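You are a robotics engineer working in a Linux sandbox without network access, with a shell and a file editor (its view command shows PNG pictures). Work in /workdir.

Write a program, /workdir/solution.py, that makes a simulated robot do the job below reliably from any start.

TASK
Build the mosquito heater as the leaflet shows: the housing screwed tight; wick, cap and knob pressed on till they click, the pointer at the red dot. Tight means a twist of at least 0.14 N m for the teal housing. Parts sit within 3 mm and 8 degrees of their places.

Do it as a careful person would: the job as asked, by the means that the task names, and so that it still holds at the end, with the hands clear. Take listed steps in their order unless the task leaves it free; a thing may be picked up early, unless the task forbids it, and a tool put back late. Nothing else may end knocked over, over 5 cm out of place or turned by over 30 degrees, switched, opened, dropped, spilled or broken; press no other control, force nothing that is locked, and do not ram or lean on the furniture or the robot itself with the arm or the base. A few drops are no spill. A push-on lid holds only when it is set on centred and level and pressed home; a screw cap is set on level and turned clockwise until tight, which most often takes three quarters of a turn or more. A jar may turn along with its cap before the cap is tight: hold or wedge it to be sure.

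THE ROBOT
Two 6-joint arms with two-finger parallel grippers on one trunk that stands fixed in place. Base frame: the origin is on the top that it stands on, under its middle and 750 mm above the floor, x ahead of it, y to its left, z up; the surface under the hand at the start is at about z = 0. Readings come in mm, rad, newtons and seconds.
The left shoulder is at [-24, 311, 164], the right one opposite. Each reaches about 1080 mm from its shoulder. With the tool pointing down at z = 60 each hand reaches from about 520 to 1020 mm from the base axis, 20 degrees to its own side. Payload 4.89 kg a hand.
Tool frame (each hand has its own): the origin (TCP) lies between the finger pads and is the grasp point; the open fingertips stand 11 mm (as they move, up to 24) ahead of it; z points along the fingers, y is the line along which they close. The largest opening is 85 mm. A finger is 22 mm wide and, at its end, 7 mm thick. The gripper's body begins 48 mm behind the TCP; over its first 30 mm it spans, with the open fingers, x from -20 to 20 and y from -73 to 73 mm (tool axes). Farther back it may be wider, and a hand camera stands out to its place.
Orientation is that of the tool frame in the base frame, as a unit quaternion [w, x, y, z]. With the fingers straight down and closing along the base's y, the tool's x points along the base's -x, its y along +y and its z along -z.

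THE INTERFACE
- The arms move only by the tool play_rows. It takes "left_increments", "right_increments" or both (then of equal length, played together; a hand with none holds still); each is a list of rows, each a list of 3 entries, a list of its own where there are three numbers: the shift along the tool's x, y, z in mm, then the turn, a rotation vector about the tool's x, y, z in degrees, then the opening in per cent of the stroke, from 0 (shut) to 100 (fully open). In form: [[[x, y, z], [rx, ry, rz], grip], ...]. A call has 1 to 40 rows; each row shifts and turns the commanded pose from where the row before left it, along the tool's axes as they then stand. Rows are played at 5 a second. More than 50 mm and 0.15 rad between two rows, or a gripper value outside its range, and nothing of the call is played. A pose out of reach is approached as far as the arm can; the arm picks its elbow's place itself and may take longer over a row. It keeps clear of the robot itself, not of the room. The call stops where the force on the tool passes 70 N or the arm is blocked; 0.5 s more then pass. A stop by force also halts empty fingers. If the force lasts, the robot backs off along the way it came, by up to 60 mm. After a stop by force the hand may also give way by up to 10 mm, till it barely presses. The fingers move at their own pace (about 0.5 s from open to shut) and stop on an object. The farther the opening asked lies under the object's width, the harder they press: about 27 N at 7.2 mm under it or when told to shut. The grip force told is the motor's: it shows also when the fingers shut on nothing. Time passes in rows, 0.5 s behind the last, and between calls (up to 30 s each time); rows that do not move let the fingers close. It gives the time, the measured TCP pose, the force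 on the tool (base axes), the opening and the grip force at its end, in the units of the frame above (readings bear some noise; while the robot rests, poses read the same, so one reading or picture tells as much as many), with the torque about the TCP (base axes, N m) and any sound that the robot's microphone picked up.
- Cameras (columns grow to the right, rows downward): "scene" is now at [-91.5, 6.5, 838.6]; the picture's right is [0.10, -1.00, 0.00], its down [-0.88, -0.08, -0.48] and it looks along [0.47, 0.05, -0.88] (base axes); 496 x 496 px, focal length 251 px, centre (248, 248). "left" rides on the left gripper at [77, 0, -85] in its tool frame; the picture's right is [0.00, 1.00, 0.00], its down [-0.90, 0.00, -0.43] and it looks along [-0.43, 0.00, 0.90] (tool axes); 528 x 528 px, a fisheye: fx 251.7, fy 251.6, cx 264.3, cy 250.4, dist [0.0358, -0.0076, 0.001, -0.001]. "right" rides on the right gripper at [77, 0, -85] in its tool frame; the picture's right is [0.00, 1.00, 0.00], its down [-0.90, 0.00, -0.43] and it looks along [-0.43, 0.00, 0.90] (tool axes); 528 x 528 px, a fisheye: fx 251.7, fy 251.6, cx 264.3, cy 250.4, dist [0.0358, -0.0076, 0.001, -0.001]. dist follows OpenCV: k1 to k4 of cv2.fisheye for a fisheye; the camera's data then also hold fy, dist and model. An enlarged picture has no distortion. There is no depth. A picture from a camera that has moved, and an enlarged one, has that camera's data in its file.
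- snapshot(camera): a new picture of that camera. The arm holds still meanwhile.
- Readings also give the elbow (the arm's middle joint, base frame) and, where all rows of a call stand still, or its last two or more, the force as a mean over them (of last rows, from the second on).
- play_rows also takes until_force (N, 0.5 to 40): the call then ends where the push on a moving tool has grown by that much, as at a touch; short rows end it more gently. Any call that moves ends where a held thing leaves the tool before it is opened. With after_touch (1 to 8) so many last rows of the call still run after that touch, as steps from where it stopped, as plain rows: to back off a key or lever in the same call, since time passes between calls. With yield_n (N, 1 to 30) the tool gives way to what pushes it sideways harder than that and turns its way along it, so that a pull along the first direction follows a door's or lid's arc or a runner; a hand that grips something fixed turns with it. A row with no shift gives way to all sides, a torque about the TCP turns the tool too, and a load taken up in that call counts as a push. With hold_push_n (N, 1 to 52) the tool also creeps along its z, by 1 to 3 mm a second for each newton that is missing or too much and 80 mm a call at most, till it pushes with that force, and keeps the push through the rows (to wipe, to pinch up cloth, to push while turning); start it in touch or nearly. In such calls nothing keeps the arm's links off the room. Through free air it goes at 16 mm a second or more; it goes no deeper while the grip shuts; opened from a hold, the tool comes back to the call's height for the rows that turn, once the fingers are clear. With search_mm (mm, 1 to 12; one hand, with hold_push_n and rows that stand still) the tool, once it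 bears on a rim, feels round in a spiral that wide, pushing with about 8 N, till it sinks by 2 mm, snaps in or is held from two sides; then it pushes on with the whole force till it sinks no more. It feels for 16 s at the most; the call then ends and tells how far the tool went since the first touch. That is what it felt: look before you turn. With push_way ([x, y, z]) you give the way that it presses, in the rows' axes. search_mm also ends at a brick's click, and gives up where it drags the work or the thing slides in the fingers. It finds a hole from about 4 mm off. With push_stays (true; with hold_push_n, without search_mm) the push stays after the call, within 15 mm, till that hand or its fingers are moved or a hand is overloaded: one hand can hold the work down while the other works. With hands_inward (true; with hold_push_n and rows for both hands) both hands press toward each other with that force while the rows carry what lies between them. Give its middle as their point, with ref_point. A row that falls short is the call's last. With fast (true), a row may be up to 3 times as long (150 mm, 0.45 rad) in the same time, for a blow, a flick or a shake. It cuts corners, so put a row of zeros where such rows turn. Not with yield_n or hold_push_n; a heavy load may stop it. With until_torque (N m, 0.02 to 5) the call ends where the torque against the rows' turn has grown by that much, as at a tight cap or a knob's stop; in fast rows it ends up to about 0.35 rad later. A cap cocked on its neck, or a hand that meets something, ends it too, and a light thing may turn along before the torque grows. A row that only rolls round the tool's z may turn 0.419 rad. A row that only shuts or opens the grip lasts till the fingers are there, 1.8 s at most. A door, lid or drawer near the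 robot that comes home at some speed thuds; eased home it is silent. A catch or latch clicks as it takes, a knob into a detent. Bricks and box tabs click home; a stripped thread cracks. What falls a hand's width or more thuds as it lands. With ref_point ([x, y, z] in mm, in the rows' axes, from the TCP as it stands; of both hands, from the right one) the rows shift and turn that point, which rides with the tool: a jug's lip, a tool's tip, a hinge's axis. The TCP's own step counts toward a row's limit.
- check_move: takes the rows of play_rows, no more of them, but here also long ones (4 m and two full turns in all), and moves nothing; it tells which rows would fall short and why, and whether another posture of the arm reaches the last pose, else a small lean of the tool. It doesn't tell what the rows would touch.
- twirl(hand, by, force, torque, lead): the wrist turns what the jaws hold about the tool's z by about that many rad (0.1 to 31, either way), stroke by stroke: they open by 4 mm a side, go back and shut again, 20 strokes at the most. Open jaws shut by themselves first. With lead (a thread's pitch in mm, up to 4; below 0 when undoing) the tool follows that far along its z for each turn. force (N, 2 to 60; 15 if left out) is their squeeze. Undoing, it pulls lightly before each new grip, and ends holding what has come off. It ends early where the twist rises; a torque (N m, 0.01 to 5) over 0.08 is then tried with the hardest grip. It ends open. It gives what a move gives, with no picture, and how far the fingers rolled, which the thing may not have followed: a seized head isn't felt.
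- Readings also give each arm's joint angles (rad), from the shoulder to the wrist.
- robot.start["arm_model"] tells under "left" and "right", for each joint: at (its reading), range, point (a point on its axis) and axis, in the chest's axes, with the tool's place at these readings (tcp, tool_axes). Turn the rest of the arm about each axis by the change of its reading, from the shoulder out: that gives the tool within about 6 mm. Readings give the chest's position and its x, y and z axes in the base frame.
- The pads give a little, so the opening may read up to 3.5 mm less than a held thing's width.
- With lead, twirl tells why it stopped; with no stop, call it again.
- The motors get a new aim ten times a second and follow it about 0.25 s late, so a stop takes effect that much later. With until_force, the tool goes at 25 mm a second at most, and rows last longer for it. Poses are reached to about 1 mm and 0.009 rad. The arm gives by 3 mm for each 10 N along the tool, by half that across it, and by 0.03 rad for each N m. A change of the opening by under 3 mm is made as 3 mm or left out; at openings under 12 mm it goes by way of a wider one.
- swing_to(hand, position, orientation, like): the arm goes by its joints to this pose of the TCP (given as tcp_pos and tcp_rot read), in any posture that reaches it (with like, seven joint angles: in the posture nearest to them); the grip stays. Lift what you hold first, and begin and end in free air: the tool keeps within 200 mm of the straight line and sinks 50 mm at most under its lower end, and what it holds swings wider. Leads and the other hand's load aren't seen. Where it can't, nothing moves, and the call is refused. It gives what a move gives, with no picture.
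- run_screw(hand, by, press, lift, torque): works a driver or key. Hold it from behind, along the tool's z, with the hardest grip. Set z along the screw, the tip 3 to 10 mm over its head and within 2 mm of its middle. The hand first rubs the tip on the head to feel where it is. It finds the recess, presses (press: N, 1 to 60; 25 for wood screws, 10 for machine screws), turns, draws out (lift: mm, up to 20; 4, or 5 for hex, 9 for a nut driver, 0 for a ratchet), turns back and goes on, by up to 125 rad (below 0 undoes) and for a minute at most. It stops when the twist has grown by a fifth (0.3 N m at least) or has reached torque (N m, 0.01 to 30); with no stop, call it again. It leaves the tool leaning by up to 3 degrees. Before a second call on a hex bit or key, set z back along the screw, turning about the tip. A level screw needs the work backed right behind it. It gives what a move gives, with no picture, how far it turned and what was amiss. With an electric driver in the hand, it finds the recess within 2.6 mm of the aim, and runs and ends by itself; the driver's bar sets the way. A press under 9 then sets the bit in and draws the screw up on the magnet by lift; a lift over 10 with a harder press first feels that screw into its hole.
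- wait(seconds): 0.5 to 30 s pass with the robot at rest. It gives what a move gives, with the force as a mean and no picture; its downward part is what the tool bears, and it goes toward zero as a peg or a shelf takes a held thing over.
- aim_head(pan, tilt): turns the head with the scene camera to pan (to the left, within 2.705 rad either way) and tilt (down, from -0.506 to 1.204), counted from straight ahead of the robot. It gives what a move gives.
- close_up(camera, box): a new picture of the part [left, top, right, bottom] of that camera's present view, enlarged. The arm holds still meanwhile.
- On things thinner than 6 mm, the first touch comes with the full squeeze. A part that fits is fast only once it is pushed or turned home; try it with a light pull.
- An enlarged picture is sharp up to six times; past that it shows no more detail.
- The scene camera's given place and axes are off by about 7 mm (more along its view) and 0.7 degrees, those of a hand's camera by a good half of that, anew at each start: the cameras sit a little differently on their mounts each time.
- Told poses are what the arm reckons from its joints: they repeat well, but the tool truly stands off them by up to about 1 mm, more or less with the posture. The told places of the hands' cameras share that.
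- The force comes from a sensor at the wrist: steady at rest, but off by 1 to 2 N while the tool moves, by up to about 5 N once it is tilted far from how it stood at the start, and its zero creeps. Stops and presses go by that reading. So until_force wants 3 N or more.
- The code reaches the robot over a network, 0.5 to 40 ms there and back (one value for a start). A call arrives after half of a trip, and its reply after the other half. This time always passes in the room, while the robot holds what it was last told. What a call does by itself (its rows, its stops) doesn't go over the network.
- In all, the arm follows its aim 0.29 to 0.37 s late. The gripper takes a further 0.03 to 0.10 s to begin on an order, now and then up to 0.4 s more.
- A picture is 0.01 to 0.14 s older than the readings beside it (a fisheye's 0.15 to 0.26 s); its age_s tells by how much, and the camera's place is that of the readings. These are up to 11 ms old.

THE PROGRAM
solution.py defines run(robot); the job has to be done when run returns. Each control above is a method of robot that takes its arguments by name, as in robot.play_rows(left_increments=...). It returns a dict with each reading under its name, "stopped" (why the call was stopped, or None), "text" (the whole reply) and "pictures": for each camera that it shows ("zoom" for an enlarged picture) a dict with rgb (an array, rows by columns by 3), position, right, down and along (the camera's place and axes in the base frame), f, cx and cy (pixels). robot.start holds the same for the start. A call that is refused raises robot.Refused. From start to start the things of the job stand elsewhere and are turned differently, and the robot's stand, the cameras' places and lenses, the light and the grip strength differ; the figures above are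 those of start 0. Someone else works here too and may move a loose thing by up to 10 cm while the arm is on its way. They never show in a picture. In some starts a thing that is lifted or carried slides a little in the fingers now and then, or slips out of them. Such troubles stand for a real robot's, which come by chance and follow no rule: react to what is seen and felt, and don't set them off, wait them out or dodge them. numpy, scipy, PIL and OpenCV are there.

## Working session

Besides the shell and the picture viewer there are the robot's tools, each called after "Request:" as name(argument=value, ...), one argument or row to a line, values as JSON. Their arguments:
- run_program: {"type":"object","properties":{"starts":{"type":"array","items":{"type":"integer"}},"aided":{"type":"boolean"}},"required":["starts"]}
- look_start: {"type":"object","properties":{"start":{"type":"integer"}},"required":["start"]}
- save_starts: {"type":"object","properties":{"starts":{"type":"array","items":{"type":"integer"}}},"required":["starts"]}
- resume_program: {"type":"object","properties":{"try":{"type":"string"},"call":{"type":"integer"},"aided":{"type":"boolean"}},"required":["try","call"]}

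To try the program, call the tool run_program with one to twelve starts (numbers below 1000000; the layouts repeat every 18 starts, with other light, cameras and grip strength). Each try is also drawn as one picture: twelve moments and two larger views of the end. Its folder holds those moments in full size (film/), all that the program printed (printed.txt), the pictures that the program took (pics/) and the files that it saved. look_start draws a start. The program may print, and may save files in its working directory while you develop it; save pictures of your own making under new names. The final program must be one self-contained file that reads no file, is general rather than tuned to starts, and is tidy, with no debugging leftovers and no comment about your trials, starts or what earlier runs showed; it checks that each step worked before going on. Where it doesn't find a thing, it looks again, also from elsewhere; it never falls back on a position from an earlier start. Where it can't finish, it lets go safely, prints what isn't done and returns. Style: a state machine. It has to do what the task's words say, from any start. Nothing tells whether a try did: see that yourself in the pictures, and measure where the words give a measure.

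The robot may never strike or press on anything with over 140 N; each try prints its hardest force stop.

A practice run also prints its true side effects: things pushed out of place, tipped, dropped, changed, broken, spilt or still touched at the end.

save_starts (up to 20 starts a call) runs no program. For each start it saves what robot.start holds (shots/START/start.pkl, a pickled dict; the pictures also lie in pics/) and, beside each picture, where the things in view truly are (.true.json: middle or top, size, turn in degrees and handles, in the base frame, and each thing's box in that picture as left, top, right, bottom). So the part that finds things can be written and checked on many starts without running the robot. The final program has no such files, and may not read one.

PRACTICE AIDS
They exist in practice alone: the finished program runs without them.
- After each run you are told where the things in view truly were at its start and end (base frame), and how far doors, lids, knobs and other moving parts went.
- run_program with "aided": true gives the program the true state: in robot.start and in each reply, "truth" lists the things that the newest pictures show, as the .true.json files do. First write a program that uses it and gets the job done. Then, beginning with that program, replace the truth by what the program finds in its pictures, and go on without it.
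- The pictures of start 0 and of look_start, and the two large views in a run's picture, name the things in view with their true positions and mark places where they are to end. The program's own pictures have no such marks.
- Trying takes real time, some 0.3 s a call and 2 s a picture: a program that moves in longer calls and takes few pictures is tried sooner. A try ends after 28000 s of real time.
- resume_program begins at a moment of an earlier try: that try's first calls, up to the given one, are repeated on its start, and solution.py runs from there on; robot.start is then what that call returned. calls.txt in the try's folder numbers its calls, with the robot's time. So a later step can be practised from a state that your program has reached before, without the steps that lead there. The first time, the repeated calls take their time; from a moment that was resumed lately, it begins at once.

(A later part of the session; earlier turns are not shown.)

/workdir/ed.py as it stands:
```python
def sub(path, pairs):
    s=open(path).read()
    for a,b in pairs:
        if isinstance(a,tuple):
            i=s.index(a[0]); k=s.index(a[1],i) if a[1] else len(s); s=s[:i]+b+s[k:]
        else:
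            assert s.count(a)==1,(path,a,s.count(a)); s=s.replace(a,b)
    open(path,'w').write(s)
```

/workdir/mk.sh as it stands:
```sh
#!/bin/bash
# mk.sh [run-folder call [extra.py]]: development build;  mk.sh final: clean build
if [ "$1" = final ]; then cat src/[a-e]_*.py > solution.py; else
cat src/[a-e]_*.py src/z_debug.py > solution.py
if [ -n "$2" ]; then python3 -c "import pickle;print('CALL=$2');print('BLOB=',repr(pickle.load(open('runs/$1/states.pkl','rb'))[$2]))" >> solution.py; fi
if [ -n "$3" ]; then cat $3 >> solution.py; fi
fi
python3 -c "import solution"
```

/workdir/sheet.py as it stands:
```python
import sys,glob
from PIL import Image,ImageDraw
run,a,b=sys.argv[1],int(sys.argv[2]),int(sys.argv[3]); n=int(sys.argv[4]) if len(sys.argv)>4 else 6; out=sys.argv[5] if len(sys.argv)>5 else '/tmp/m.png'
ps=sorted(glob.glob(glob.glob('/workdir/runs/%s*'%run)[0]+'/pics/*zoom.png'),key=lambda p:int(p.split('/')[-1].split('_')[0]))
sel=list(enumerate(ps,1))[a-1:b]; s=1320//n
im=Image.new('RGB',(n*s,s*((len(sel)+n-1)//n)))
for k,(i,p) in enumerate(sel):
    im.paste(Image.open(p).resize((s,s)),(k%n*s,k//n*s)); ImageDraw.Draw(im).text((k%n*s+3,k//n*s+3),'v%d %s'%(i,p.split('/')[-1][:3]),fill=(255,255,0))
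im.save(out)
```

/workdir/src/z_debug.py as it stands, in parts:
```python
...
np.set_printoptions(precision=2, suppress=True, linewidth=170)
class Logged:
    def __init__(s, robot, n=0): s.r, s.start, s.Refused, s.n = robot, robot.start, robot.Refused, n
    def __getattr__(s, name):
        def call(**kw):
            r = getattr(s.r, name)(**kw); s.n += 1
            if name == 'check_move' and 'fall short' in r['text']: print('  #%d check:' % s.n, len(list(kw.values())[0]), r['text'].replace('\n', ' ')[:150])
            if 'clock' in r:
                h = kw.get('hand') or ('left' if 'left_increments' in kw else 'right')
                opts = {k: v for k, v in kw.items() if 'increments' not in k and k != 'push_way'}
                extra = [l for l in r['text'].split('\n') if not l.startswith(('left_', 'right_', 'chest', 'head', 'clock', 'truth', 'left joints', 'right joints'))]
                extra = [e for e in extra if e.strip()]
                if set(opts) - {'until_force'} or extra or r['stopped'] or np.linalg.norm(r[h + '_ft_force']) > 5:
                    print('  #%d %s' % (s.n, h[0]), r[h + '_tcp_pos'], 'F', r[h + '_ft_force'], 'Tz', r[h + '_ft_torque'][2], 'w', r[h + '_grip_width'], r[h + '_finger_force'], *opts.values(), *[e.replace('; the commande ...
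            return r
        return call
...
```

View /tmp/m.png

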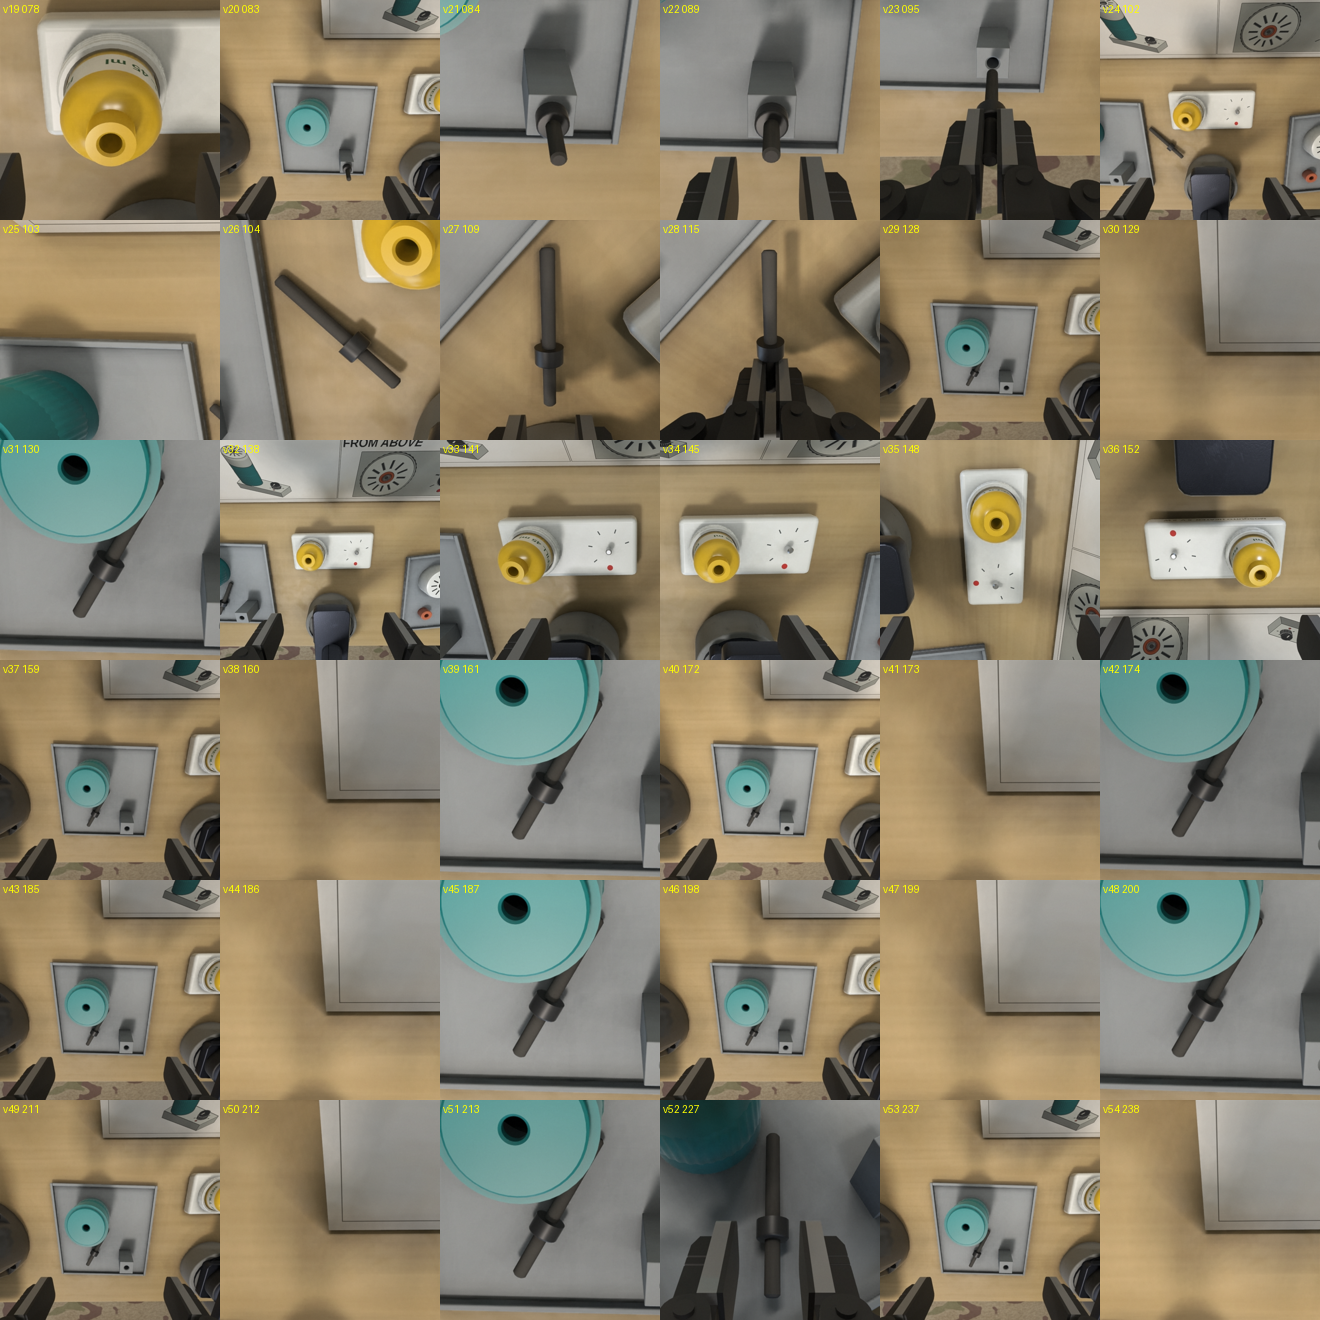

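View /tmp/m2.png

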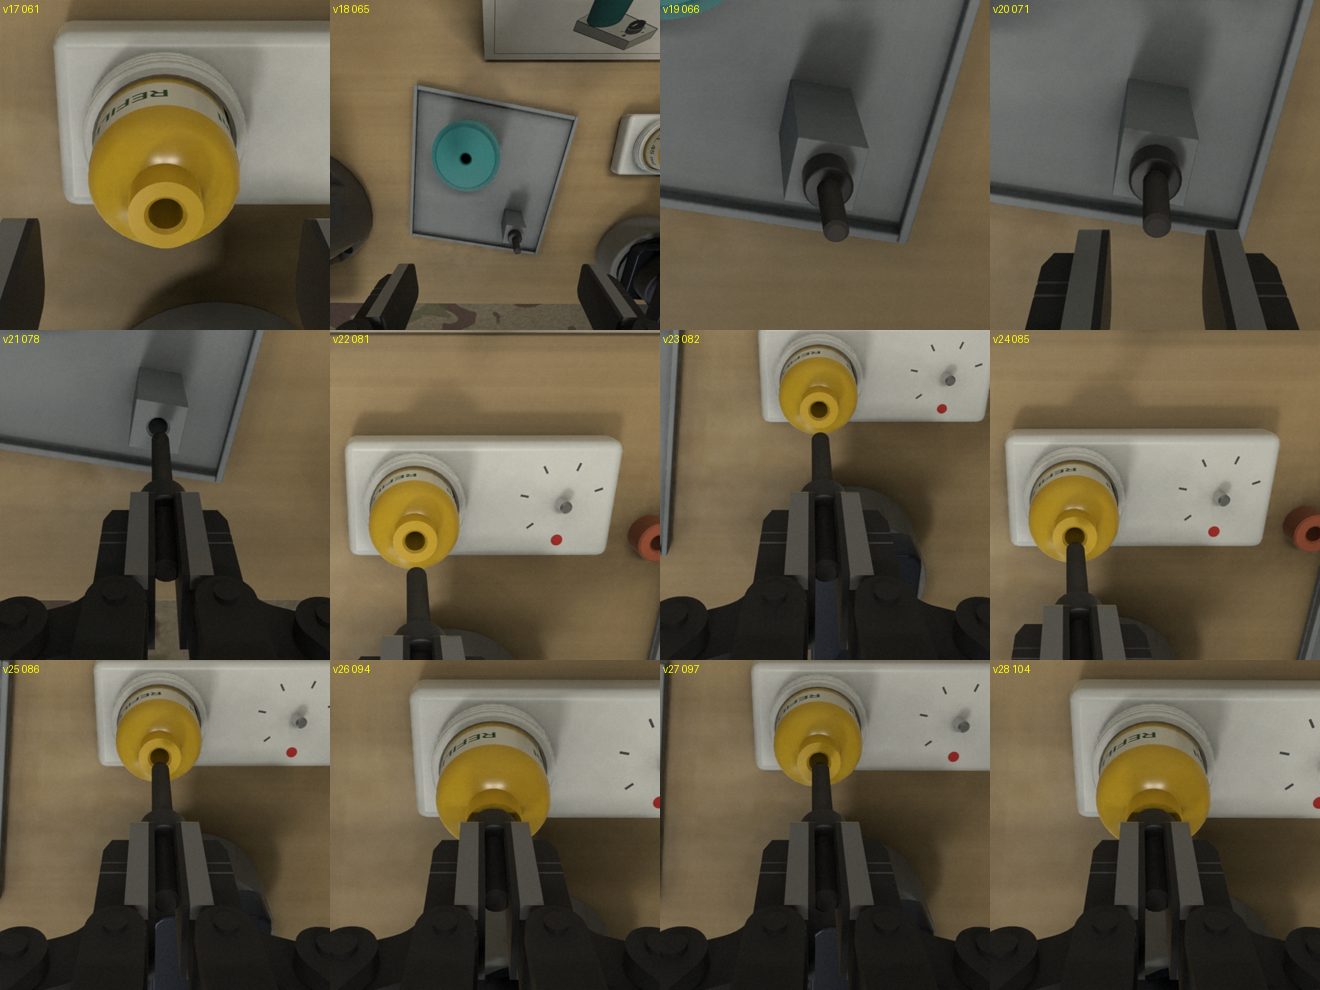

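```bash
cd /workdir && cat lg.sh; python3 - <<'E'
from ed import sub
sub('src/z_debug.py',[("class Logged:","""import builtins
_LOG = []
def print(*a, **k):
    if not _LOG: _LOG.append(open('log.txt', 'w'))
    builtins.print(*a, file=_LOG[0], flush=True)
    s = str(a[0])
    if s[:1].islower() or s.startswith(('Not done', 'The heater', 'DROP')): builtins.print(*a)
class Logged:""")])
E
./mk.sh
```

```text
#!/bin/bash
# lg.sh run: the unusual lines of a try's log
python3 - "$@" <<'P'
import sys,re,glob
for run in sys.argv[1:]:
  for d in sorted(glob.glob('runs/%s'%run)):
    print('=====',d); st=''
    for l in open(d+'/printed.txt'):
        l=l.rstrip(); show=False
        if re.match('[A-Z_]+ ',l): st=l; show=l.startswith(('SET_DOWN','MAKE_ROOM','GIVE','WITHDRAW'))
        elif not l.startswith(' '): show=True
        elif 'False' in l or 'check:' in l or ('heard' in l and 'snap' not in l): show=True
        elif 'stopped' in l and not re.search('4.0 stopped|0.1 stopped',l): show=True
        elif ' held ' in l:
            d3=[float(x) for x in re.search(r' d \[(.*?)\]',l).group(1).split()]; show=max(map(abs,d3))>0.9
        if show: print((' '.join(st.split()[:2]+st.split()[4:5])+':' if l.startswith(' ') else '')+re.sub(' +',' ',l)[:190])
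P
```

Request:
run_program(
  starts=[218,221,226,227,234,235,237,239,241,243,246,248],
)

```text
start 218: the program ran to its end; ended at 589 s after 323 calls; force stops 0; side effects: none; picture: runs/027_start218/film.png
truly, at the start (base frame, mm): heater foot middle [137.0, 17.0, 19.0], turned -96.0 degrees; yellow refill middle [34.0, 227.0, 33.0], turned -92.0 degrees; clay heating ring middle [42.0, -99.0, 10.0], turned 178.0 degrees; heat shield middle [42.0, -251.0, 14.0], turned -90.0 degrees; teal housing middle [109.0, 210.0, 42.0], turned -92.0 degrees; vented cap middle [117.0, -185.0, 20.0], turned -90.0 degrees; timer knob middle [117.0, -260.0, 13.0], turned -20.0 degrees; red t-shirt middle [552.0, 140.0, 23.0], its own corners (two of the hem, then the upper outer ends) [[636.0, 108.0, 7.0], [553.0, 95.0, 26.0], [521.0, 188.0, 6.0], [629.0, 24.0, 6.0]], the middle of its top edge [461.0, 146.0, 8.0], 25% lying open; laundry tray middle [560.0, -10.0, 20.0], turned -90.0 degrees; yellow long-sleeved t-shirt middle [565.0, -156.0, 24.0], its own corners (two of the hem, then the upper outer ends) [[627.0, -116.0, 9.0], [631.0, -156.0, 6.0], [601.0, -235.0, 8.0], [488.0, -148.0, 6.0]], the middle of its top edge [589.0, -238.0, 6.0], 18% lying open; heater leaflet middle [310.0, -10.0, 133.0], turned -90.0 degrees; folded teal t-shirt middle [305.0, -598.0, 31.0], turned -89.0 degrees; folded teal t-shirt middle [314.0, -593.0, 10.0], turned -91.0 degrees; heater parts tray middle [82.0, -216.0, 6.0], turned -90.0 degrees
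truly, at the end (base frame, mm): heater foot middle [135.0, 17.0, 19.0], turned -100.0 degrees; teal housing middle [141.0, 51.0, 62.0], turned -100.0 degrees; vented cap middle [141.0, 51.0, 110.0], turned -60.0 degrees; timer knob middle [128.0, -22.0, 32.0], turned -99.0 degrees; heater leaflet middle [310.0, -10.0, 133.0], turned -90.0 degrees; heater parts tray middle [82.0, -216.0, 6.0], turned -90.0 degrees; refill tray middle [73.0, 191.0, 27.0], turned -92.0 degrees
The heater is built.

start 221: the program ran to its end; ended at 539 s after 310 calls; force stops 0; side effects: none; picture: runs/027_start221/film.png
truly, at the start (base frame, mm): heater foot middle [113.0, -7.0, 19.0], turned -89.0 degrees; yellow refill middle [28.0, 239.0, 33.0], turned -92.0 degrees; clay heating ring middle [5.0, -199.0, 13.0], turned -83.0 degrees; heat shield middle [14.0, -274.0, 14.0], turned -83.0 degrees; wick middle [26.0, 164.0, 48.0], turned -92.0 degrees; teal housing middle [102.0, 222.0, 42.0], turned -92.0 degrees; vented cap middle [81.0, -200.0, 20.0], turned -83.0 degrees; timer knob middle [89.0, -275.0, 13.0], turned -13.0 degrees; folded teal t-shirt middle [305.0, -598.0, 31.0], turned -89.0 degrees; folded teal t-shirt middle [314.0, -593.0, 10.0], turned -91.0 degrees; heater leaflet middle [310.0, -10.0, 133.0], turned -90.0 degrees; yellow long-sleeved t-shirt middle [565.0, -156.0, 24.0], its own corners (two of the hem, then the upper outer ends) [[627.0, -116.0, 9.0], [631.0, -156.0, 6.0], [601.0, -235.0, 8.0], [488.0, -148.0, 6.0]], the middle of its top edge [589.0, -238.0, 6.0], 18% lying open; laundry tray middle [560.0, -10.0, 20.0], turned -90.0 degrees; red t-shirt middle [552.0, 140.0, 23.0], its own corners (two of the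 hem, then the upper outer ends) [[636.0, 108.0, 7.0], [553.0, 95.0, 26.0], [521.0, 188.0, 6.0], [629.0, 24.0, 6.0]], the middle of its top edge [461.0, 146.0, 8.0], 25% lying open
truly, at the end (base frame, mm): heater foot middle [137.0, 1.0, 19.0], turned -91.0 degrees; yellow refill middle [137.0, 35.0, 52.0], turned -63.0 degrees; clay heating ring middle [137.0, 36.0, 107.0], turned -66.0 degrees; heat shield middle [137.0, 35.0, 108.0], turned -83.0 degrees; teal housing middle [137.0, 35.0, 62.0], turned -92.0 degrees; vented cap middle [137.0, 35.0, 110.0], turned -128.0 degrees; timer knob middle [136.0, -39.0, 32.0], turned -90.0 degrees; heater leaflet middle [310.0, -10.0, 133.0], turned -90.0 degrees; heater parts tray middle [49.0, -234.0, 6.0], turned -83.0 degrees; refill tray middle [67.0, 203.0, 27.0], turned -92.0 degrees
shield, approach: it is not where it was seen
The heater is built.

start 226: the program ran to its end; ended at 490 s after 284 calls; force stops 0; side effects: none; picture: runs/027_start226/film.png
truly, at the start (base frame, mm): heater foot middle [136.0, -11.0, 19.0], turned -90.0 degrees; yellow refill middle [61.0, 242.0, 33.0], turned -100.0 degrees; clay heating ring middle [111.0, -109.0, 8.0], turned 88.0 degrees; heat shield middle [50.0, -245.0, 14.0], turned -90.0 degrees; wick middle [48.0, 168.0, 48.0], turned -100.0 degrees; teal housing middle [132.0, 215.0, 42.0], turned -100.0 degrees; vented cap middle [125.0, -180.0, 20.0], turned -90.0 degrees; timer knob middle [125.0, -255.0, 13.0], turned -20.0 degrees; red t-shirt middle [552.0, 140.0, 23.0], its own corners (two of the hem, then the upper outer ends) [[636.0, 108.0, 7.0], [553.0, 95.0, 26.0], [521.0, 188.0, 6.0], [629.0, 24.0, 6.0]], the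 middle of its top edge [461.0, 146.0, 8.0], 25% lying open; laundry tray middle [560.0, -10.0, 20.0], turned -90.0 degrees; yellow long-sleeved t-shirt middle [565.0, -156.0, 24.0], its own corners (two of the hem, then the upper outer ends) [[627.0, -116.0, 9.0], [631.0, -156.0, 6.0], [601.0, -235.0, 8.0], [488.0, -148.0, 6.0]], the middle of its top edge [589.0, -238.0, 6.0], 18% lying open; heater leaflet middle [310.0, -10.0, 133.0], turned -90.0 degrees; folded teal t-shirt middle [305.0, -598.0, 31.0], turned -89.0 degrees; folded teal t-shirt middle [314.0, -593.0, 10.0], turned -91.0 degrees; heater parts tray middle [90.0, -210.0, 6.0], turned -90.0 degrees
truly, at the end (base frame, mm): heater foot middle [134.0, -10.0, 19.0], turned -95.0 degrees; teal housing middle [137.0, 24.0, 62.0], turned -106.0 degrees; vented cap middle [137.0, 24.0, 110.0], turned -121.0 degrees; timer knob middle [130.0, -50.0, 32.0], turned -96.0 degrees; heater leaflet middle [310.0, -10.0, 133.0], turned -90.0 degrees; heater parts tray middle [90.0, -210.0, 6.0], turned -90.0 degrees; refill tray middle [94.0, 201.0, 27.0], turned -100.0 degrees
The heater is built.

start 227: the program ran to its end; ended at 500 s after 284 calls; force stops 0; side effects: none; picture: runs/027_start227/film.png
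truly, at the start (base frame, mm): heater foot middle [117.0, -13.0, 19.0], turned -87.0 degrees; yellow refill middle [50.0, 242.0, 33.0], turned -100.0 degrees; clay heating ring middle [5.0, -151.0, 13.0], turned -89.0 degrees; heat shield middle [6.0, -226.0, 14.0], turned -89.0 degrees; wick middle [37.0, 168.0, 48.0], turned -100.0 degrees; teal housing middle [121.0, 214.0, 42.0], turned -100.0 degrees; vented cap middle [80.0, -160.0, 20.0], turned -89.0 degrees; timer knob middle [81.0, -235.0, 13.0], turned -19.0 degrees; heater leaflet middle [310.0, -10.0, 133.0], turned -90.0 degrees; laundry tray middle [560.0, -10.0, 20.0], turned -90.0 degrees; yellow long-sleeved t-shirt middle [565.0, -156.0, 24.0], its own corners (two of the hem, then the upper outer ends) [[627.0, -116.0, 9.0], [631.0, -156.0, 6.0], [601.0, -235.0, 8.0], [488.0, -148.0, 6.0]], the middle of its top edge [589.0, -238.0, 6.0], 18% lying open; folded teal t-shirt middle [305.0, -598.0, 31.0], turned -89.0 degrees; folded teal t-shirt middle [314.0, -593.0, 10.0], turned -91.0 degrees; red t-shirt middle [552.0, 140.0, 23.0], its own corners (two of the hem, then the upper outer ends) [[636.0, 108.0, 7.0], [553.0, 95.0, 26.0], [521.0, 188.0, 6.0], [629.0, 24.0, 6.0]], the middle of its top edge [461.0, 146.0, 8.0], 25% lying open
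truly, at the end (base frame, mm): heater foot middle [135.0, -11.0, 19.0], turned -92.0 degrees; yellow refill middle [137.0, 23.0, 52.0], turned -60.0 degrees; clay heating ring middle [138.0, 23.0, 107.0], turned -45.0 degrees; heat shield middle [137.0, 23.0, 108.0], turned -60.0 degrees; wick middle [137.0, 23.0, 74.0], turned -106.0 degrees; teal housing middle [137.0, 23.0, 62.0], turned -106.0 degrees; vented cap middle [137.0, 23.0, 110.0], turned -59.0 degrees; timer knob middle [134.0, -51.0, 32.0], turned -92.0 degrees; heater leaflet middle [310.0, -10.0, 133.0], turned -90.0 degrees; heater parts tray middle [45.0, -191.0, 6.0], turned -89.0 degrees; refill tray middle [83.0, 200.0, 27.0], turned -100.0 degrees
The heater is built.

start 234: the program ran to its end; ended at 517 s after 304 calls; force stops 0; side effects: none; picture: runs/027_start234/film.png
truly, at the start (base frame, mm): heater foot middle [118.0, -28.0, 19.0], turned -90.0 degrees; yellow refill middle [17.0, 225.0, 33.0], turned -92.0 degrees; clay heating ring middle [37.0, -183.0, 13.0], turned -91.0 degrees; heat shield middle [39.0, -240.0, 14.0], turned -176.0 degrees; teal housing middle [92.0, 207.0, 42.0], turned -92.0 degrees; vented cap middle [111.0, -194.0, 20.0], turned -91.0 degrees; timer knob middle [110.0, -269.0, 13.0], turned -21.0 degrees; laundry tray middle [560.0, -10.0, 20.0], turned -90.0 degrees; yellow long-sleeved t-shirt middle [565.0, -156.0, 24.0], its own corners (two of the hem, then the upper outer ends) [[627.0, -116.0, 9.0], [631.0, -157.0, 6.0], [601.0, -235.0, 8.0], [488.0, -148.0, 6.0]], the middle of its top edge [589.0, -239.0, 6.0], 18% lying open; red t-shirt middle [552.0, 140.0, 23.0], its own corners (two of the hem, then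 the upper outer ends) [[636.0, 108.0, 7.0], [553.0, 95.0, 26.0], [521.0, 187.0, 6.0], [629.0, 24.0, 6.0]], the middle of its top edge [461.0, 146.0, 8.0], 25% lying open; folded teal t-shirt middle [305.0, -598.0, 31.0], turned -89.0 degrees; heater leaflet middle [310.0, -10.0, 133.0], turned -90.0 degrees; folded teal t-shirt middle [313.0, -593.0, 10.0], turned -91.0 degrees
truly, at the end (base frame, mm): heater foot middle [138.0, -29.0, 19.0], turned -89.0 degrees; teal housing middle [137.0, 5.0, 62.0], turned -91.0 degrees; vented cap middle [137.0, 5.0, 110.0], turned -123.0 degrees; timer knob middle [139.0, -69.0, 32.0], turned -94.0 degrees; heater leaflet middle [310.0, -10.0, 133.0], turned -90.0 degrees; heater parts tray middle [76.0, -223.0, 6.0], turned -91.0 degrees; refill tray middle [56.0, 187.0, 27.0], turned -92.0 degrees
shield, approach: it is not where it was seen
The heater is built.

start 235: the program ran to its end; ended at 488 s after 284 calls; force stops 0; side effects: none; picture: runs/027_start235/film.png
truly, at the start (base frame, mm): heater foot middle [130.0, 13.0, 19.0], turned -96.0 degrees; clay heating ring middle [37.0, -157.0, 13.0], turned -93.0 degrees; heat shield middle [33.0, -232.0, 14.0], turned -93.0 degrees; wick middle [11.0, 178.0, 48.0], turned -104.0 degrees; vented cap middle [111.0, -171.0, 20.0], turned -93.0 degrees; timer knob middle [108.0, -246.0, 13.0], turned -23.0 degrees; laundry tray middle [560.0, -10.0, 20.0], turned -90.0 degrees; red t-shirt middle [552.0, 140.0, 23.0], its own corners (two of the hem, then the upper outer ends) [[636.0, 108.0, 7.0], [553.0, 95.0, 26.0], [521.0, 187.0, 6.0], [629.0, 24.0, 6.0]], the middle of its top edge [461.0, 146.0, 8.0], 25% lying open;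 yellow long-sleeved t-shirt middle [565.0, -156.0, 24.0], its own corners (two of the hem, then the upper outer ends) [[627.0, -116.0, 9.0], [631.0, -157.0, 6.0], [601.0, -235.0, 8.0], [488.0, -148.0, 6.0]], the middle of its top edge [589.0, -239.0, 6.0], 18% lying open; heater leaflet middle [310.0, -10.0, 133.0], turned -90.0 degrees; folded teal t-shirt middle [305.0, -598.0, 31.0], turned -89.0 degrees; folded teal t-shirt middle [313.0, -593.0, 10.0], turned -91.0 degrees
truly, at the end (base frame, mm): heater foot middle [130.0, 13.0, 19.0], turned -97.0 degrees; teal housing middle [134.0, 47.0, 62.0], turned -105.0 degrees; vented cap middle [134.0, 47.0, 110.0], turned -123.0 degrees; timer knob middle [125.0, -26.0, 32.0], turned -100.0 degrees; heater leaflet middle [310.0, -10.0, 133.0], turned -90.0 degrees; heater parts tray middle [75.0, -199.0, 6.0], turned -93.0 degrees; refill tray middle [60.0, 207.0, 27.0], turned -104.0 degrees
The heater is built.

start 237: the program ran to its end; ended at 499 s after 287 calls; force stops 0; side effects: none; picture: runs/027_start237/film.png
truly, at the start (base frame, mm): heater foot middle [98.0, -36.0, 19.0], turned -95.0 degrees; yellow refill middle [9.0, 215.0, 33.0], turned -97.0 degrees; clay heating ring middle [56.0, -192.0, 13.0], turned -89.0 degrees; heat shield middle [58.0, -267.0, 14.0], turned -89.0 degrees; wick middle [0.0, 141.0, 48.0], turned -97.0 degrees; teal housing middle [82.0, 191.0, 42.0], turned -97.0 degrees; vented cap middle [131.0, -200.0, 20.0], turned -89.0 degrees; timer knob middle [133.0, -275.0, 13.0], turned -19.0 degrees; heater leaflet middle [310.0, -10.0, 133.0], turned -90.0 degrees; yellow long-sleeved t-shirt middle [565.0, -156.0, 24.0], its own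 corners (two of the hem, then the upper outer ends) [[627.0, -116.0, 9.0], [631.0, -156.0, 6.0], [601.0, -235.0, 8.0], [488.0, -148.0, 6.0]], the middle of its top edge [589.0, -238.0, 6.0], 18% lying open; folded teal t-shirt middle [305.0, -598.0, 31.0], turned -89.0 degrees; laundry tray middle [560.0, -10.0, 20.0], turned -90.0 degrees; folded teal t-shirt middle [314.0, -593.0, 10.0], turned -91.0 degrees; red t-shirt middle [552.0, 140.0, 23.0], its own corners (two of the hem, then the upper outer ends) [[636.0, 108.0, 7.0], [553.0, 95.0, 26.0], [521.0, 188.0, 6.0], [629.0, 24.0, 6.0]], the middle of its top edge [461.0, 146.0, 8.0], 25% lying open
truly, at the end (base frame, mm): heater foot middle [133.0, -35.0, 19.0], turned -96.0 degrees; teal housing middle [137.0, -1.0, 62.0], turned -98.0 degrees; vented cap middle [137.0, -1.0, 110.0], turned -56.0 degrees; timer knob middle [129.0, -74.0, 32.0], turned -96.0 degrees; heater leaflet middle [310.0, -10.0, 133.0], turned -90.0 degrees; heater parts tray middle [97.0, -231.0, 6.0], turned -89.0 degrees; refill tray middle [44.0, 176.0, 27.0], turned -97.0 degrees
The heater is built.

start 239: the program ran to its end; ended at 543 s after 314 calls; force stops 0; side effects: none; picture: runs/027_start239/film.png
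truly, at the start (base frame, mm): heater foot middle [113.0, -7.0, 19.0], turned -89.0 degrees; yellow refill middle [28.0, 239.0, 33.0], turned -92.0 degrees; heat shield middle [14.0, -274.0, 14.0], turned -83.0 degrees; teal housing middle [102.0, 222.0, 42.0], turned -92.0 degrees; vented cap middle [81.0, -200.0, 20.0], turned -83.0 degrees; timer knob middle [89.0, -275.0, 13.0], turned -13.0 degrees; heater leaflet middle [310.0, -10.0, 133.0], turned -90.0 degrees; yellow long-sleeved t-shirt middle [565.0, -156.0, 24.0], its own corners (two of the hem, then the upper outer ends) [[627.0, -116.0, 9.0], [631.0, -156.0, 6.0], [601.0, -235.0, 8.0], [488.0, -148.0, 6.0]], the middle of its top edge [589.0, -238.0, 6.0], 18% lying open; laundry tray middle [560.0, -10.0, 20.0], turned -90.0 degrees; red t-shirt middle [552.0, 140.0, 23.0], its own corners (two of the hem, then the upper outer ends) [[636.0, 108.0, 7.0], [553.0, 95.0, 26.0], [521.0, 188.0, 6.0], [629.0, 24.0, 6.0]], the middle of its top edge [461.0, 146.0, 8.0], 25% lying open; folded teal t-shirt middle [305.0, -598.0, 31.0], turned -89.0 degrees; folded teal t-shirt middle [314.0, -593.0, 10.0], turned -91.0 degrees
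truly, at the end (base frame, mm): heater foot middle [134.0, -6.0, 19.0], turned -92.0 degrees; teal housing middle [136.0, 28.0, 62.0], turned -94.0 degrees; vented cap middle [136.0, 28.0, 110.0], turned -128.0 degrees; timer knob middle [133.0, -46.0, 32.0], turned -91.0 degrees; heater leaflet middle [310.0, -10.0, 133.0], turned -90.0 degrees; heater parts tray middle [49.0, -234.0, 6.0], turned -83.0 degrees; refill tray middle [67.0, 203.0, 27.0], turned -92.0 degrees
The heater is built.

start 241: the program ran to its end; ended at 522 s after 308 calls; force stops 0; side effects: none; picture: runs/027_start241/film.png
truly, at the start (base frame, mm): heater foot middle [125.0, -9.0, 19.0], turned -89.0 degrees; yellow refill middle [0.0, 232.0, 33.0], turned -90.0 degrees; clay heating ring middle [16.0, -158.0, 13.0], turned -94.0 degrees; heat shield middle [11.0, -233.0, 14.0], turned -94.0 degrees; wick middle [0.0, 157.0, 48.0], turned -90.0 degrees; teal housing middle [75.0, 217.0, 42.0], turned -90.0 degrees; vented cap middle [91.0, -173.0, 20.0], turned -94.0 degrees; timer knob middle [86.0, -248.0, 13.0], turned -24.0 degrees; heater leaflet middle [308.0, -4.0, 133.0], turned -90.0 degrees; laundry tray middle [560.0, -10.0, 20.0], turned -90.0 degrees; yellow long-sleeved t-shirt middle [565.0, -156.0, 24.0], its own corners (two of the hem, then the upper outer ends) [[627.0, -116.0, 9.0], [631.0, -156.0, 6.0], [601.0, -235.0, 8.0], [488.0, -148.0, 6.0]], the middle of its top edge [589.0, -238.0, 6.0], 18% lying open; red t-shirt middle [552.0, 140.0, 23.0], its own corners (two of the hem, then the upper outer ends) [[636.0, 108.0, 7.0], [553.0, 95.0, 26.0], [521.0, 188.0, 6.0], [629.0, 24.0, 6.0]], the middle of its top edge [461.0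, 146.0, 8.0], 25% lying open; folded teal t-shirt middle [305.0, -598.0, 31.0], turned -89.0 degrees; folded teal t-shirt middle [314.0, -593.0, 10.0], turned -91.0 degrees
truly, at the end (base frame, mm): heater foot middle [126.0, -15.0, 19.0], turned -89.0 degrees; clay heating ring middle [126.0, 19.0, 107.0], turned -49.0 degrees; teal housing middle [126.0, 19.0, 62.0], turned -99.0 degrees; vented cap middle [126.0, 19.0, 110.0], turned -56.0 degrees; timer knob middle [127.0, -55.0, 32.0], turned -88.0 degrees; heater leaflet middle [308.0, -4.0, 133.0], turned -90.0 degrees; heater parts tray middle [54.0, -201.0, 6.0], turned -94.0 degrees; refill tray middle [40.0, 197.0, 27.0], turned -90.0 degrees
The heater is built.

start 243: the program ran to its end; ended at 464 s after 273 calls; force stops 0; side effects: none; picture: runs/027_start243/film.png
truly, at the start (base frame, mm): heater foot middle [126.0, -18.0, 19.0], turned -100.0 degrees; yellow refill middle [33.0, 243.0, 33.0], turned -103.0 degrees; clay heating ring middle [35.0, -156.0, 13.0], turned -88.0 degrees; heat shield middle [11.0, -216.0, 14.0], turned -12.0 degrees; teal housing middle [102.0, 212.0, 42.0], turned -103.0 degrees; vented cap middle [110.0, -164.0, 20.0], turned -88.0 degrees; timer knob middle [113.0, -239.0, 13.0], turned -18.0 degrees; folded teal t-shirt middle [305.0, -598.0, 31.0], turned -89.0 degrees; red t-shirt middle [552.0, 140.0, 23.0], its own corners (two of the hem, then the upper outer ends) [[636.0, 108.0, 7.0], [553.0, 95.0, 26.0], [521.0, 188.0, 6.0], [629.0, 24.0, 6.0]], the middle of its top edge [461.0, 146.0, 8.0], 25% lying open; laundry tray middle [560.0, -10.0, 20.0], turned -90.0 degrees; folded teal t-shirt middle [314.0, -593.0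, 10.0], turned -91.0 degrees; heater leaflet middle [310.0, -10.0, 133.0], turned -90.0 degrees; yellow long-sleeved t-shirt middle [565.0, -156.0, 24.0], its own corners (two of the hem, then the upper outer ends) [[627.0, -116.0, 9.0], [631.0, -156.0, 6.0], [601.0, -235.0, 8.0], [488.0, -148.0, 6.0]], the middle of its top edge [589.0, -238.0, 6.0], 18% lying open
truly, at the end (base frame, mm): heater foot middle [124.0, -16.0, 19.0], turned -103.0 degrees; teal housing middle [132.0, 17.0, 62.0], turned -106.0 degrees; vented cap middle [132.0, 17.0, 110.0], turned -58.0 degrees; timer knob middle [115.0, -55.0, 32.0], turned -104.0 degrees; heater leaflet middle [310.0, -10.0, 133.0], turned -90.0 degrees; heater parts tray middle [76.0, -195.0, 6.0], turned -88.0 degrees; refill tray middle [64.0, 200.0, 27.0], turned -103.0 degrees
The heater is built.

start 246: the simulator could not run this start; take another

start 248: the program ran to its end; ended at 486 s after 273 calls; force stops 0; side effects: none; picture: runs/027_start248/film.png
truly, at the start (base frame, mm): heater foot middle [139.0, 17.0, 19.0], turned -94.0 degrees; yellow refill middle [57.0, 263.0, 33.0], turned -93.0 degrees; clay heating ring middle [0.0, -170.0, 13.0], turned -92.0 degrees; heat shield middle [-3.0, -245.0, 14.0], turned -92.0 degrees; teal housing middle [131.0, 244.0, 42.0], turned -93.0 degrees; vented cap middle [75.0, -184.0, 20.0], turned -92.0 degrees; timer knob middle [72.0, -259.0, 13.0], turned -22.0 degrees; laundry tray middle [560.0, -10.0, 20.0], turned -90.0 degrees; red t-shirt middle [552.0, 140.0, 23.0], its own corners (two of the hem, then the upper outer ends) [[636.0, 108.0, 7.0], [553.0, 95.0, 26.0], [521.0, 188.0, 6.0], [629.0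, 24.0, 6.0]], the middle of its top edge [461.0, 146.0, 8.0], 25% lying open; yellow long-sleeved t-shirt middle [565.0, -156.0, 24.0], its own corners (two of the hem, then the upper outer ends) [[627.0, -116.0, 9.0], [631.0, -156.0, 6.0], [601.0, -235.0, 8.0], [488.0, -148.0, 6.0]], the middle of its top edge [589.0, -238.0, 6.0], 18% lying open; heater leaflet middle [309.0, -10.0, 133.0], turned -90.0 degrees; folded teal t-shirt middle [305.0, -598.0, 31.0], turned -89.0 degrees; folded teal t-shirt middle [314.0, -593.0, 10.0], turned -91.0 degrees; heater parts tray middle [39.0, -212.0, 6.0], turned -92.0 degrees
truly, at the end (base frame, mm): heater foot middle [137.0, 18.0, 19.0], turned -96.0 degrees; teal housing middle [141.0, 52.0, 62.0], turned -95.0 degrees; vented cap middle [141.0, 52.0, 110.0], turned -123.0 degrees; timer knob middle [133.0, -22.0, 32.0], turned -96.0 degrees; heater leaflet middle [309.0, -10.0, 133.0], turned -90.0 degrees; heater parts tray middle [39.0, -212.0, 6.0], turned -92.0 degrees; refill tray middle [95.0, 226.0, 27.0], turned -93.0 degrees
The heater is built.
```

```bash
cd /workdir && sed -i "s#open(d+'/printed.txt')#open((glob.glob(d+'/log.txt')+[d+'/printed.txt'])[0])#" lg.sh && ./lg.sh '027*' | grep -v -e WITHDRAW -e 'The heater' | cut -c1-200; for s in 234 235; do sed -n '/^INSERT knob/,$p' runs/027_start$s/log.txt | cut -c1-190; done
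```

```text
===== runs/027_start218
CARRY ring 153: hover False [ 40.78 -93.38 25.75 -93.39 0. ] inf 0
SET_DOWN ring right call 154 t 279 cpu 39
CARRY ring 175: hover False [ 96.67 218.59 30.33 -210.12 0. ] inf 0
SET_DOWN ring right call 176 t 328 cpu 49
APPROACH ring 189: #191 check: 7 right hand would fall short: row 7 (row 7: the arm would meet the other arm; short by 28.0 mm and 0.0 rad; no clear posture reaches the last pose from
APPROACH ring 189: #192 check: 6 right hand would fall short: row 6 (row 6: the arm would meet the other arm; short by 28.0 mm and 0.0 rad; no clear posture reaches the last pose from
APPROACH ring 189: #193 check: 8 right hand would fall short: row 8 (row 8: the arm would meet the other arm; short by 28.0 mm and 0.0 rad; no clear posture reaches the last pose from
APPROACH ring 189: #194 check: 7 right hand would fall short: row 6, 7 (row 6: the arm would meet the other arm; short by 43.0 mm and 0.0 rad; no clear posture reaches the last pose f
APPROACH ring 189: #195 check: 7 right hand would fall short: row 6, 7 (row 6: the arm would meet the other arm; short by 13.0 mm and 0.105 rad; no clear posture reaches the last pose
APPROACH ring 189: #196 check: 9 right hand would fall short: row 8, 9 (row 8: the arm would meet the other arm; short by 13.0 mm and 0.105 rad; no clear posture reaches the last pose
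===== runs/027_start221
MAKE_ROOM refill right call 22 t 41 cpu 10
APPROACH shield 201: #203 check: 6 left hand would fall short: row 6 (row 6: the arm would meet the robot's body; short by 10.0 mm and 0.0 rad; no clear posture reaches the last pose fr
APPROACH shield 201: #204 check: 7 left hand would fall short: row 7 (row 7: the arm would meet the robot's body; short by 9.0 mm and 0.0 rad; no clear posture reaches the last pose fro
APPROACH shield 201: #205 check: 8 left hand would fall short: row 8 (row 8: the arm would meet the robot's body; short by 9.0 mm and 0.0 rad; no clear posture reaches the last pose fro
shield, approach: it is not where it was seen
===== runs/027_start226
===== runs/027_start227
MAKE_ROOM refill right call 22 t 42 cpu 11
INSERT housing 109: v34 held [-0.24 -0. 71.76] d [0.01 0.02 6.04] tilt -0.1 s 0.51/0.93 at [ 0.13 0.76 138.44]
===== runs/027_start234
MAKE_ROOM refill right call 22 t 42 cpu 15
shield, approach: it is not where it was seen
INSERT shield 221: v63 held [ 1.08 -0.01 33.5 ] d [0.37 0.04 7. ] tilt 0.4 s 0.64/0.98 at [ -0.6 0.68 138.59]
INSERT cap 248: v72 held [-0.22 0.02 23.03] d [ 0.16 -0.03 -3.17] tilt 0.1 s 0.67/0.98 at [ 0. -0.11 149.87]
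===== runs/027_start235
===== runs/027_start237
MAKE_ROOM refill right call 22 t 40 cpu 10
APPROACH shield 199: #201 check: 5 left hand would fall short: row 5 (row 5: the arm would meet the robot's body; short by 14.0 mm and 0.0 rad; no clear posture reaches the last pose fr
APPROACH shield 199: #202 check: 6 left hand would fall short: row 6 (row 6: the arm would meet the robot's body; short by 14.0 mm and 0.0 rad; no clear posture reaches the last pose fr
APPROACH shield 199: #203 check: 8 left hand would fall short: row 8 (row 8: the arm would meet the robot's body; short by 14.0 mm and 0.0 rad; no clear posture reaches the last pose fr
===== runs/027_start239
MAKE_ROOM refill right call 22 t 41 cpu 16
APPROACH shield 213: #215 check: 6 left hand would fall short: row 6 (row 6: the arm would meet the robot's body; short by 11.0 mm and 0.0 rad; no clear posture reaches the last pose fr
APPROACH shield 213: #216 check: 7 left hand would fall short: row 7 (row 7: the arm would meet the robot's body; short by 10.0 mm and 0.0 rad; no clear posture reaches the last pose fr
APPROACH shield 213: #217 check: 8 left hand would fall short: row 8 (row 8: the arm would meet the robot's body; short by 10.0 mm and 0.0 rad; no clear posture reaches the last pose fr
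APPROACH shield 213: #218 check: 6 left hand would fall short: row 6 (row 6: the arm would meet the robot's body; short by 19.0 mm and 0.0 rad; no clear posture reaches the last pose fr
APPROACH shield 213: #219 check: 7 left hand would fall short: row 7 (row 7: the arm would meet the robot's body; short by 18.0 mm and 0.0 rad; no clear posture reaches the last pose fr
APPROACH shield 213: #220 check: 8 left hand would fall short: row 8 (row 8: the arm would meet the robot's body; short by 19.0 mm and 0.0 rad; no clear posture reaches the last pose fr
===== runs/027_start241
INSERT wick 66: v23 held [10.04 0.13 83.88] d [0.62 0.09 1.85] tilt 8.6 s 0.47/0.97 at [ 1.38 0.67 108.45]
CARRY housing 91: v30 held [ 0.77 0.13 65.8 ] d [ 0.96 0.13 -0.6 ] tilt 0.3 s 0.55/0.96 at [ 47.1 -192.45 24.6 ]
CARRY knob 267: hover False [ 85.49 -246.53 31.8 15. 0. ] inf 0
SET_DOWN knob left call 268 t 456 cpu 75
===== runs/027_start243
===== runs/027_start248
INSERT knob left call 277 t 479 cpu 81
  v81 held [ 0.45 -0.02 27.05] d [-0.08  0.03  0.  ] tilt -0.3 s 0.79/0.98 at [ -0.52  -0.16 155.25]
  v82 dial [139.91 -69.57  24.  ] [138.51   4.42   0.  ] lean 0.0 hd -88.9/0.0 s 0.85/1.00
  v83 dial [139.76 -69.52  24.  ] [138.36   4.47   0.  ] lean 0.0 hd -88.9/0.0 s 0.83/1.00
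  v84 held [ 0.49 -0.02 27.05] d [ 0.04  0.   -0.  ] tilt -0.2 s 0.79/1.00 at [-0.5  -0.12 68.75]
  #285 l [138.4, -69.4, 59.2] F [-0.4, -0.2, -0.1] Tz 0.02 w 27.5 27.3 4.0 stopped in row 5 (left hand): touch
  #286 l [138.5, -69.7, 52.8] F [-0.8, -0.3, 0.7] Tz 0.03 w 27.5 28.3 4.0 stopped in row 8 (left hand): touch
  v85 held [ 0.46  0.01 27.05] d [-0.03  0.03  0.  ] tilt -0.3 s 0.67/0.98 at [-0.3   0.11 25.75]
  lowered True [-0.3   0.11 25.75] hd -0.2
PRESS knob left call 287 t 493 cpu 83
  #288 l [138.4, -70.0, 52.3] F [-2.1, 2.6, 11.1] Tz 0.03 w 27.5 27.7 12
  #289 l [138.4, -69.8, 50.2] F [-1.8, 1.5, 15.3] Tz 0.04 w 26.9 27.4 18
PUSH knob left call 289 t 496 cpu 83
  v86 loose knob [140.13 -69.28  26.45] lean 0.0 hd 176.5/0.0 s 0.78/0.98
  hover True [139.76 -69.52  65.69  60.     0.  ] 6 36
  #297 l [139.2, -69.0, 65.2] F [-0.4, -0.1, -0.2] Tz 0.03 w 0.0 16.8 4.0 stopped in row 11 (left hand): touch
  #298 l [139.1, -69.0, 64.0] F [-2.3, 4.9, 16.3] Tz 0.02 w 0.0 17.7 18 heard: snap
INSPECT knob left call 300 t 512 cpu 84
  v87 loose knob [139.67 -69.35  24.51] lean 0.0 hd 175.9/0.0 s 0.80/1.00
WITHDRAW knob left call 303 t 515 cpu 84
The heater is built.
INSERT knob left call 257 t 445 cpu 74
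  v76 held [ 2.58 -0.11 27.52] d [ 0.02  0.02 -0.02] tilt 8.0 s 0.66/0.98 at [  0.13   0.05 154.78]
  v77 dial [124.  -25.7  24. ] [133.76  47.65   0.  ] lean 0.0 hd -97.6/0.0 s 0.86/1.00
  v78 dial [124.07 -25.81  24.  ] [133.84  47.54   0.  ] lean 0.0 hd -97.6/0.0 s 0.75/1.00
  v79 held [ 2.57 -0.09 27.52] d [-0.01  0.01  0.  ] tilt 8.0 s 0.69/0.98 at [ 0.14  0.39 67.49]
  #265 l [124.5, -28.0, 59.5] F [0.7, 0.9, 0.5] Tz 0.03 w 27.6 25.5 4.0 stopped in row 5 (left hand): touch
  #266 l [124.7, -27.6, 53.0] F [0.4, 0.0, 0.9] Tz 0.04 w 27.6 26.1 4.0 stopped in row 7 (left hand): touch
  v80 held [ 3.28 -0.06 26.71] d [ 0.72  0.03 -0.81] tilt 8.0 s 0.67/0.97 at [-0.43  0.55 26.09]
  lowered True [-0.43  0.55 26.09] hd -0.4
PRESS knob left call 267 t 459 cpu 75
  #268 l [124.9, -27.9, 52.7] F [-0.8, 2.8, 12.1] Tz 0.04 w 27.6 25.5 12
  #269 l [125.1, -28.2, 51.6] F [-1.1, 3.8, 15.2] Tz 0.06 w 27.6 25.7 18
PUSH knob left call 269 t 462 cpu 75
  v81 loose knob [124.35 -26.82  26.2 ] lean 0.0 hd 169.8/0.0 s 0.75/0.99
  hover True [124.07 -25.81  65.69 120.     0.  ] 48 14
  #277 l [123.7, -26.6, 65.9] F [0.3, 0.7, 1.3] Tz 0.0 w 0.0 15.9 4.0 stopped in row 11 (left hand): touch
  #278 l [123.5, -26.2, 64.4] F [-1.5, 3.9, 14.9] Tz -0.01 w 0.0 16.1 18 heard: snap
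INSPECT knob left call 280 t 482 cpu 76
  v82 loose knob [124.12 -25.78  24.3 ] lean 0.0 hd 170.2/0.0 s 0.75/1.00
WITHDRAW knob left call 283 t 486 cpu 76
The heater is built.
```

```bash
cd /workdir && python3 sheet.py 026_start226 26 41 4 /tmp/m2.png; sed -n 70,135p runs/026_start226/calls.txt | awk '{printf "%s:%s:%s ",$1,$2,$4}'
```

```text
70:105.4:close_up 71:107.0:play_rows 72:108.2:play_rows 73:116.7:play_rows 74:117.9:play_rows 75:119.2:play_rows 76:120.4:play_rows 77:120.4:close_up 78:125.5:play_rows 79:125.5:close_up 80:127.2:play_rows 81:135.6:play_rows 82:136.8:play_rows 83:138.1:play_rows 84:139.3:play_rows 85:139.3:close_up 86:144.5:play_rows 87:144.5:close_up 88:146.1:play_rows 89:154.5:play_rows 90:155.7:play_rows 91:157.1:play_rows 92:158.2:play_rows 93:158.3:close_up 94:163.5:play_rows 95:163.5:close_up 96:165.2:play_rows 97:173.6:play_rows 98:174.8:play_rows 99:176.2:play_rows 100:177.4:play_rows 101:177.4:close_up 102:182.4:play_rows 103:182.4:close_up 104:184.1:play_rows 105:192.4:play_rows 106:193.6:play_rows 107:195.0:play_rows 108:196.2:play_rows 109:198.0:play_rows 110:200.0:play_rows 111:200.0:close_up 112:201.7:play_rows 113:201.7:check_move 114:204.3:play_rows 115:204.3:close_up 116:205.3:close_up 117:208.2:play_rows 118:208.5:check_move 119:210.7:play_rows 120:210.7:close_up 121:212.5:play_rows 122:215.3:play_rows 123:216.9:play_rows 124:218.7:play_rows 125:218.7:close_up 126:219.4:check_move 127:223.8:play_rows 128:223.8:close_up 129:224.2:close_up 130:226.9:play_rows 131:226.9:close_up 132:227.2:close_up 133:229.7:play_rows 134:233.7:play_rows 135:237.0:play_rows 
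```

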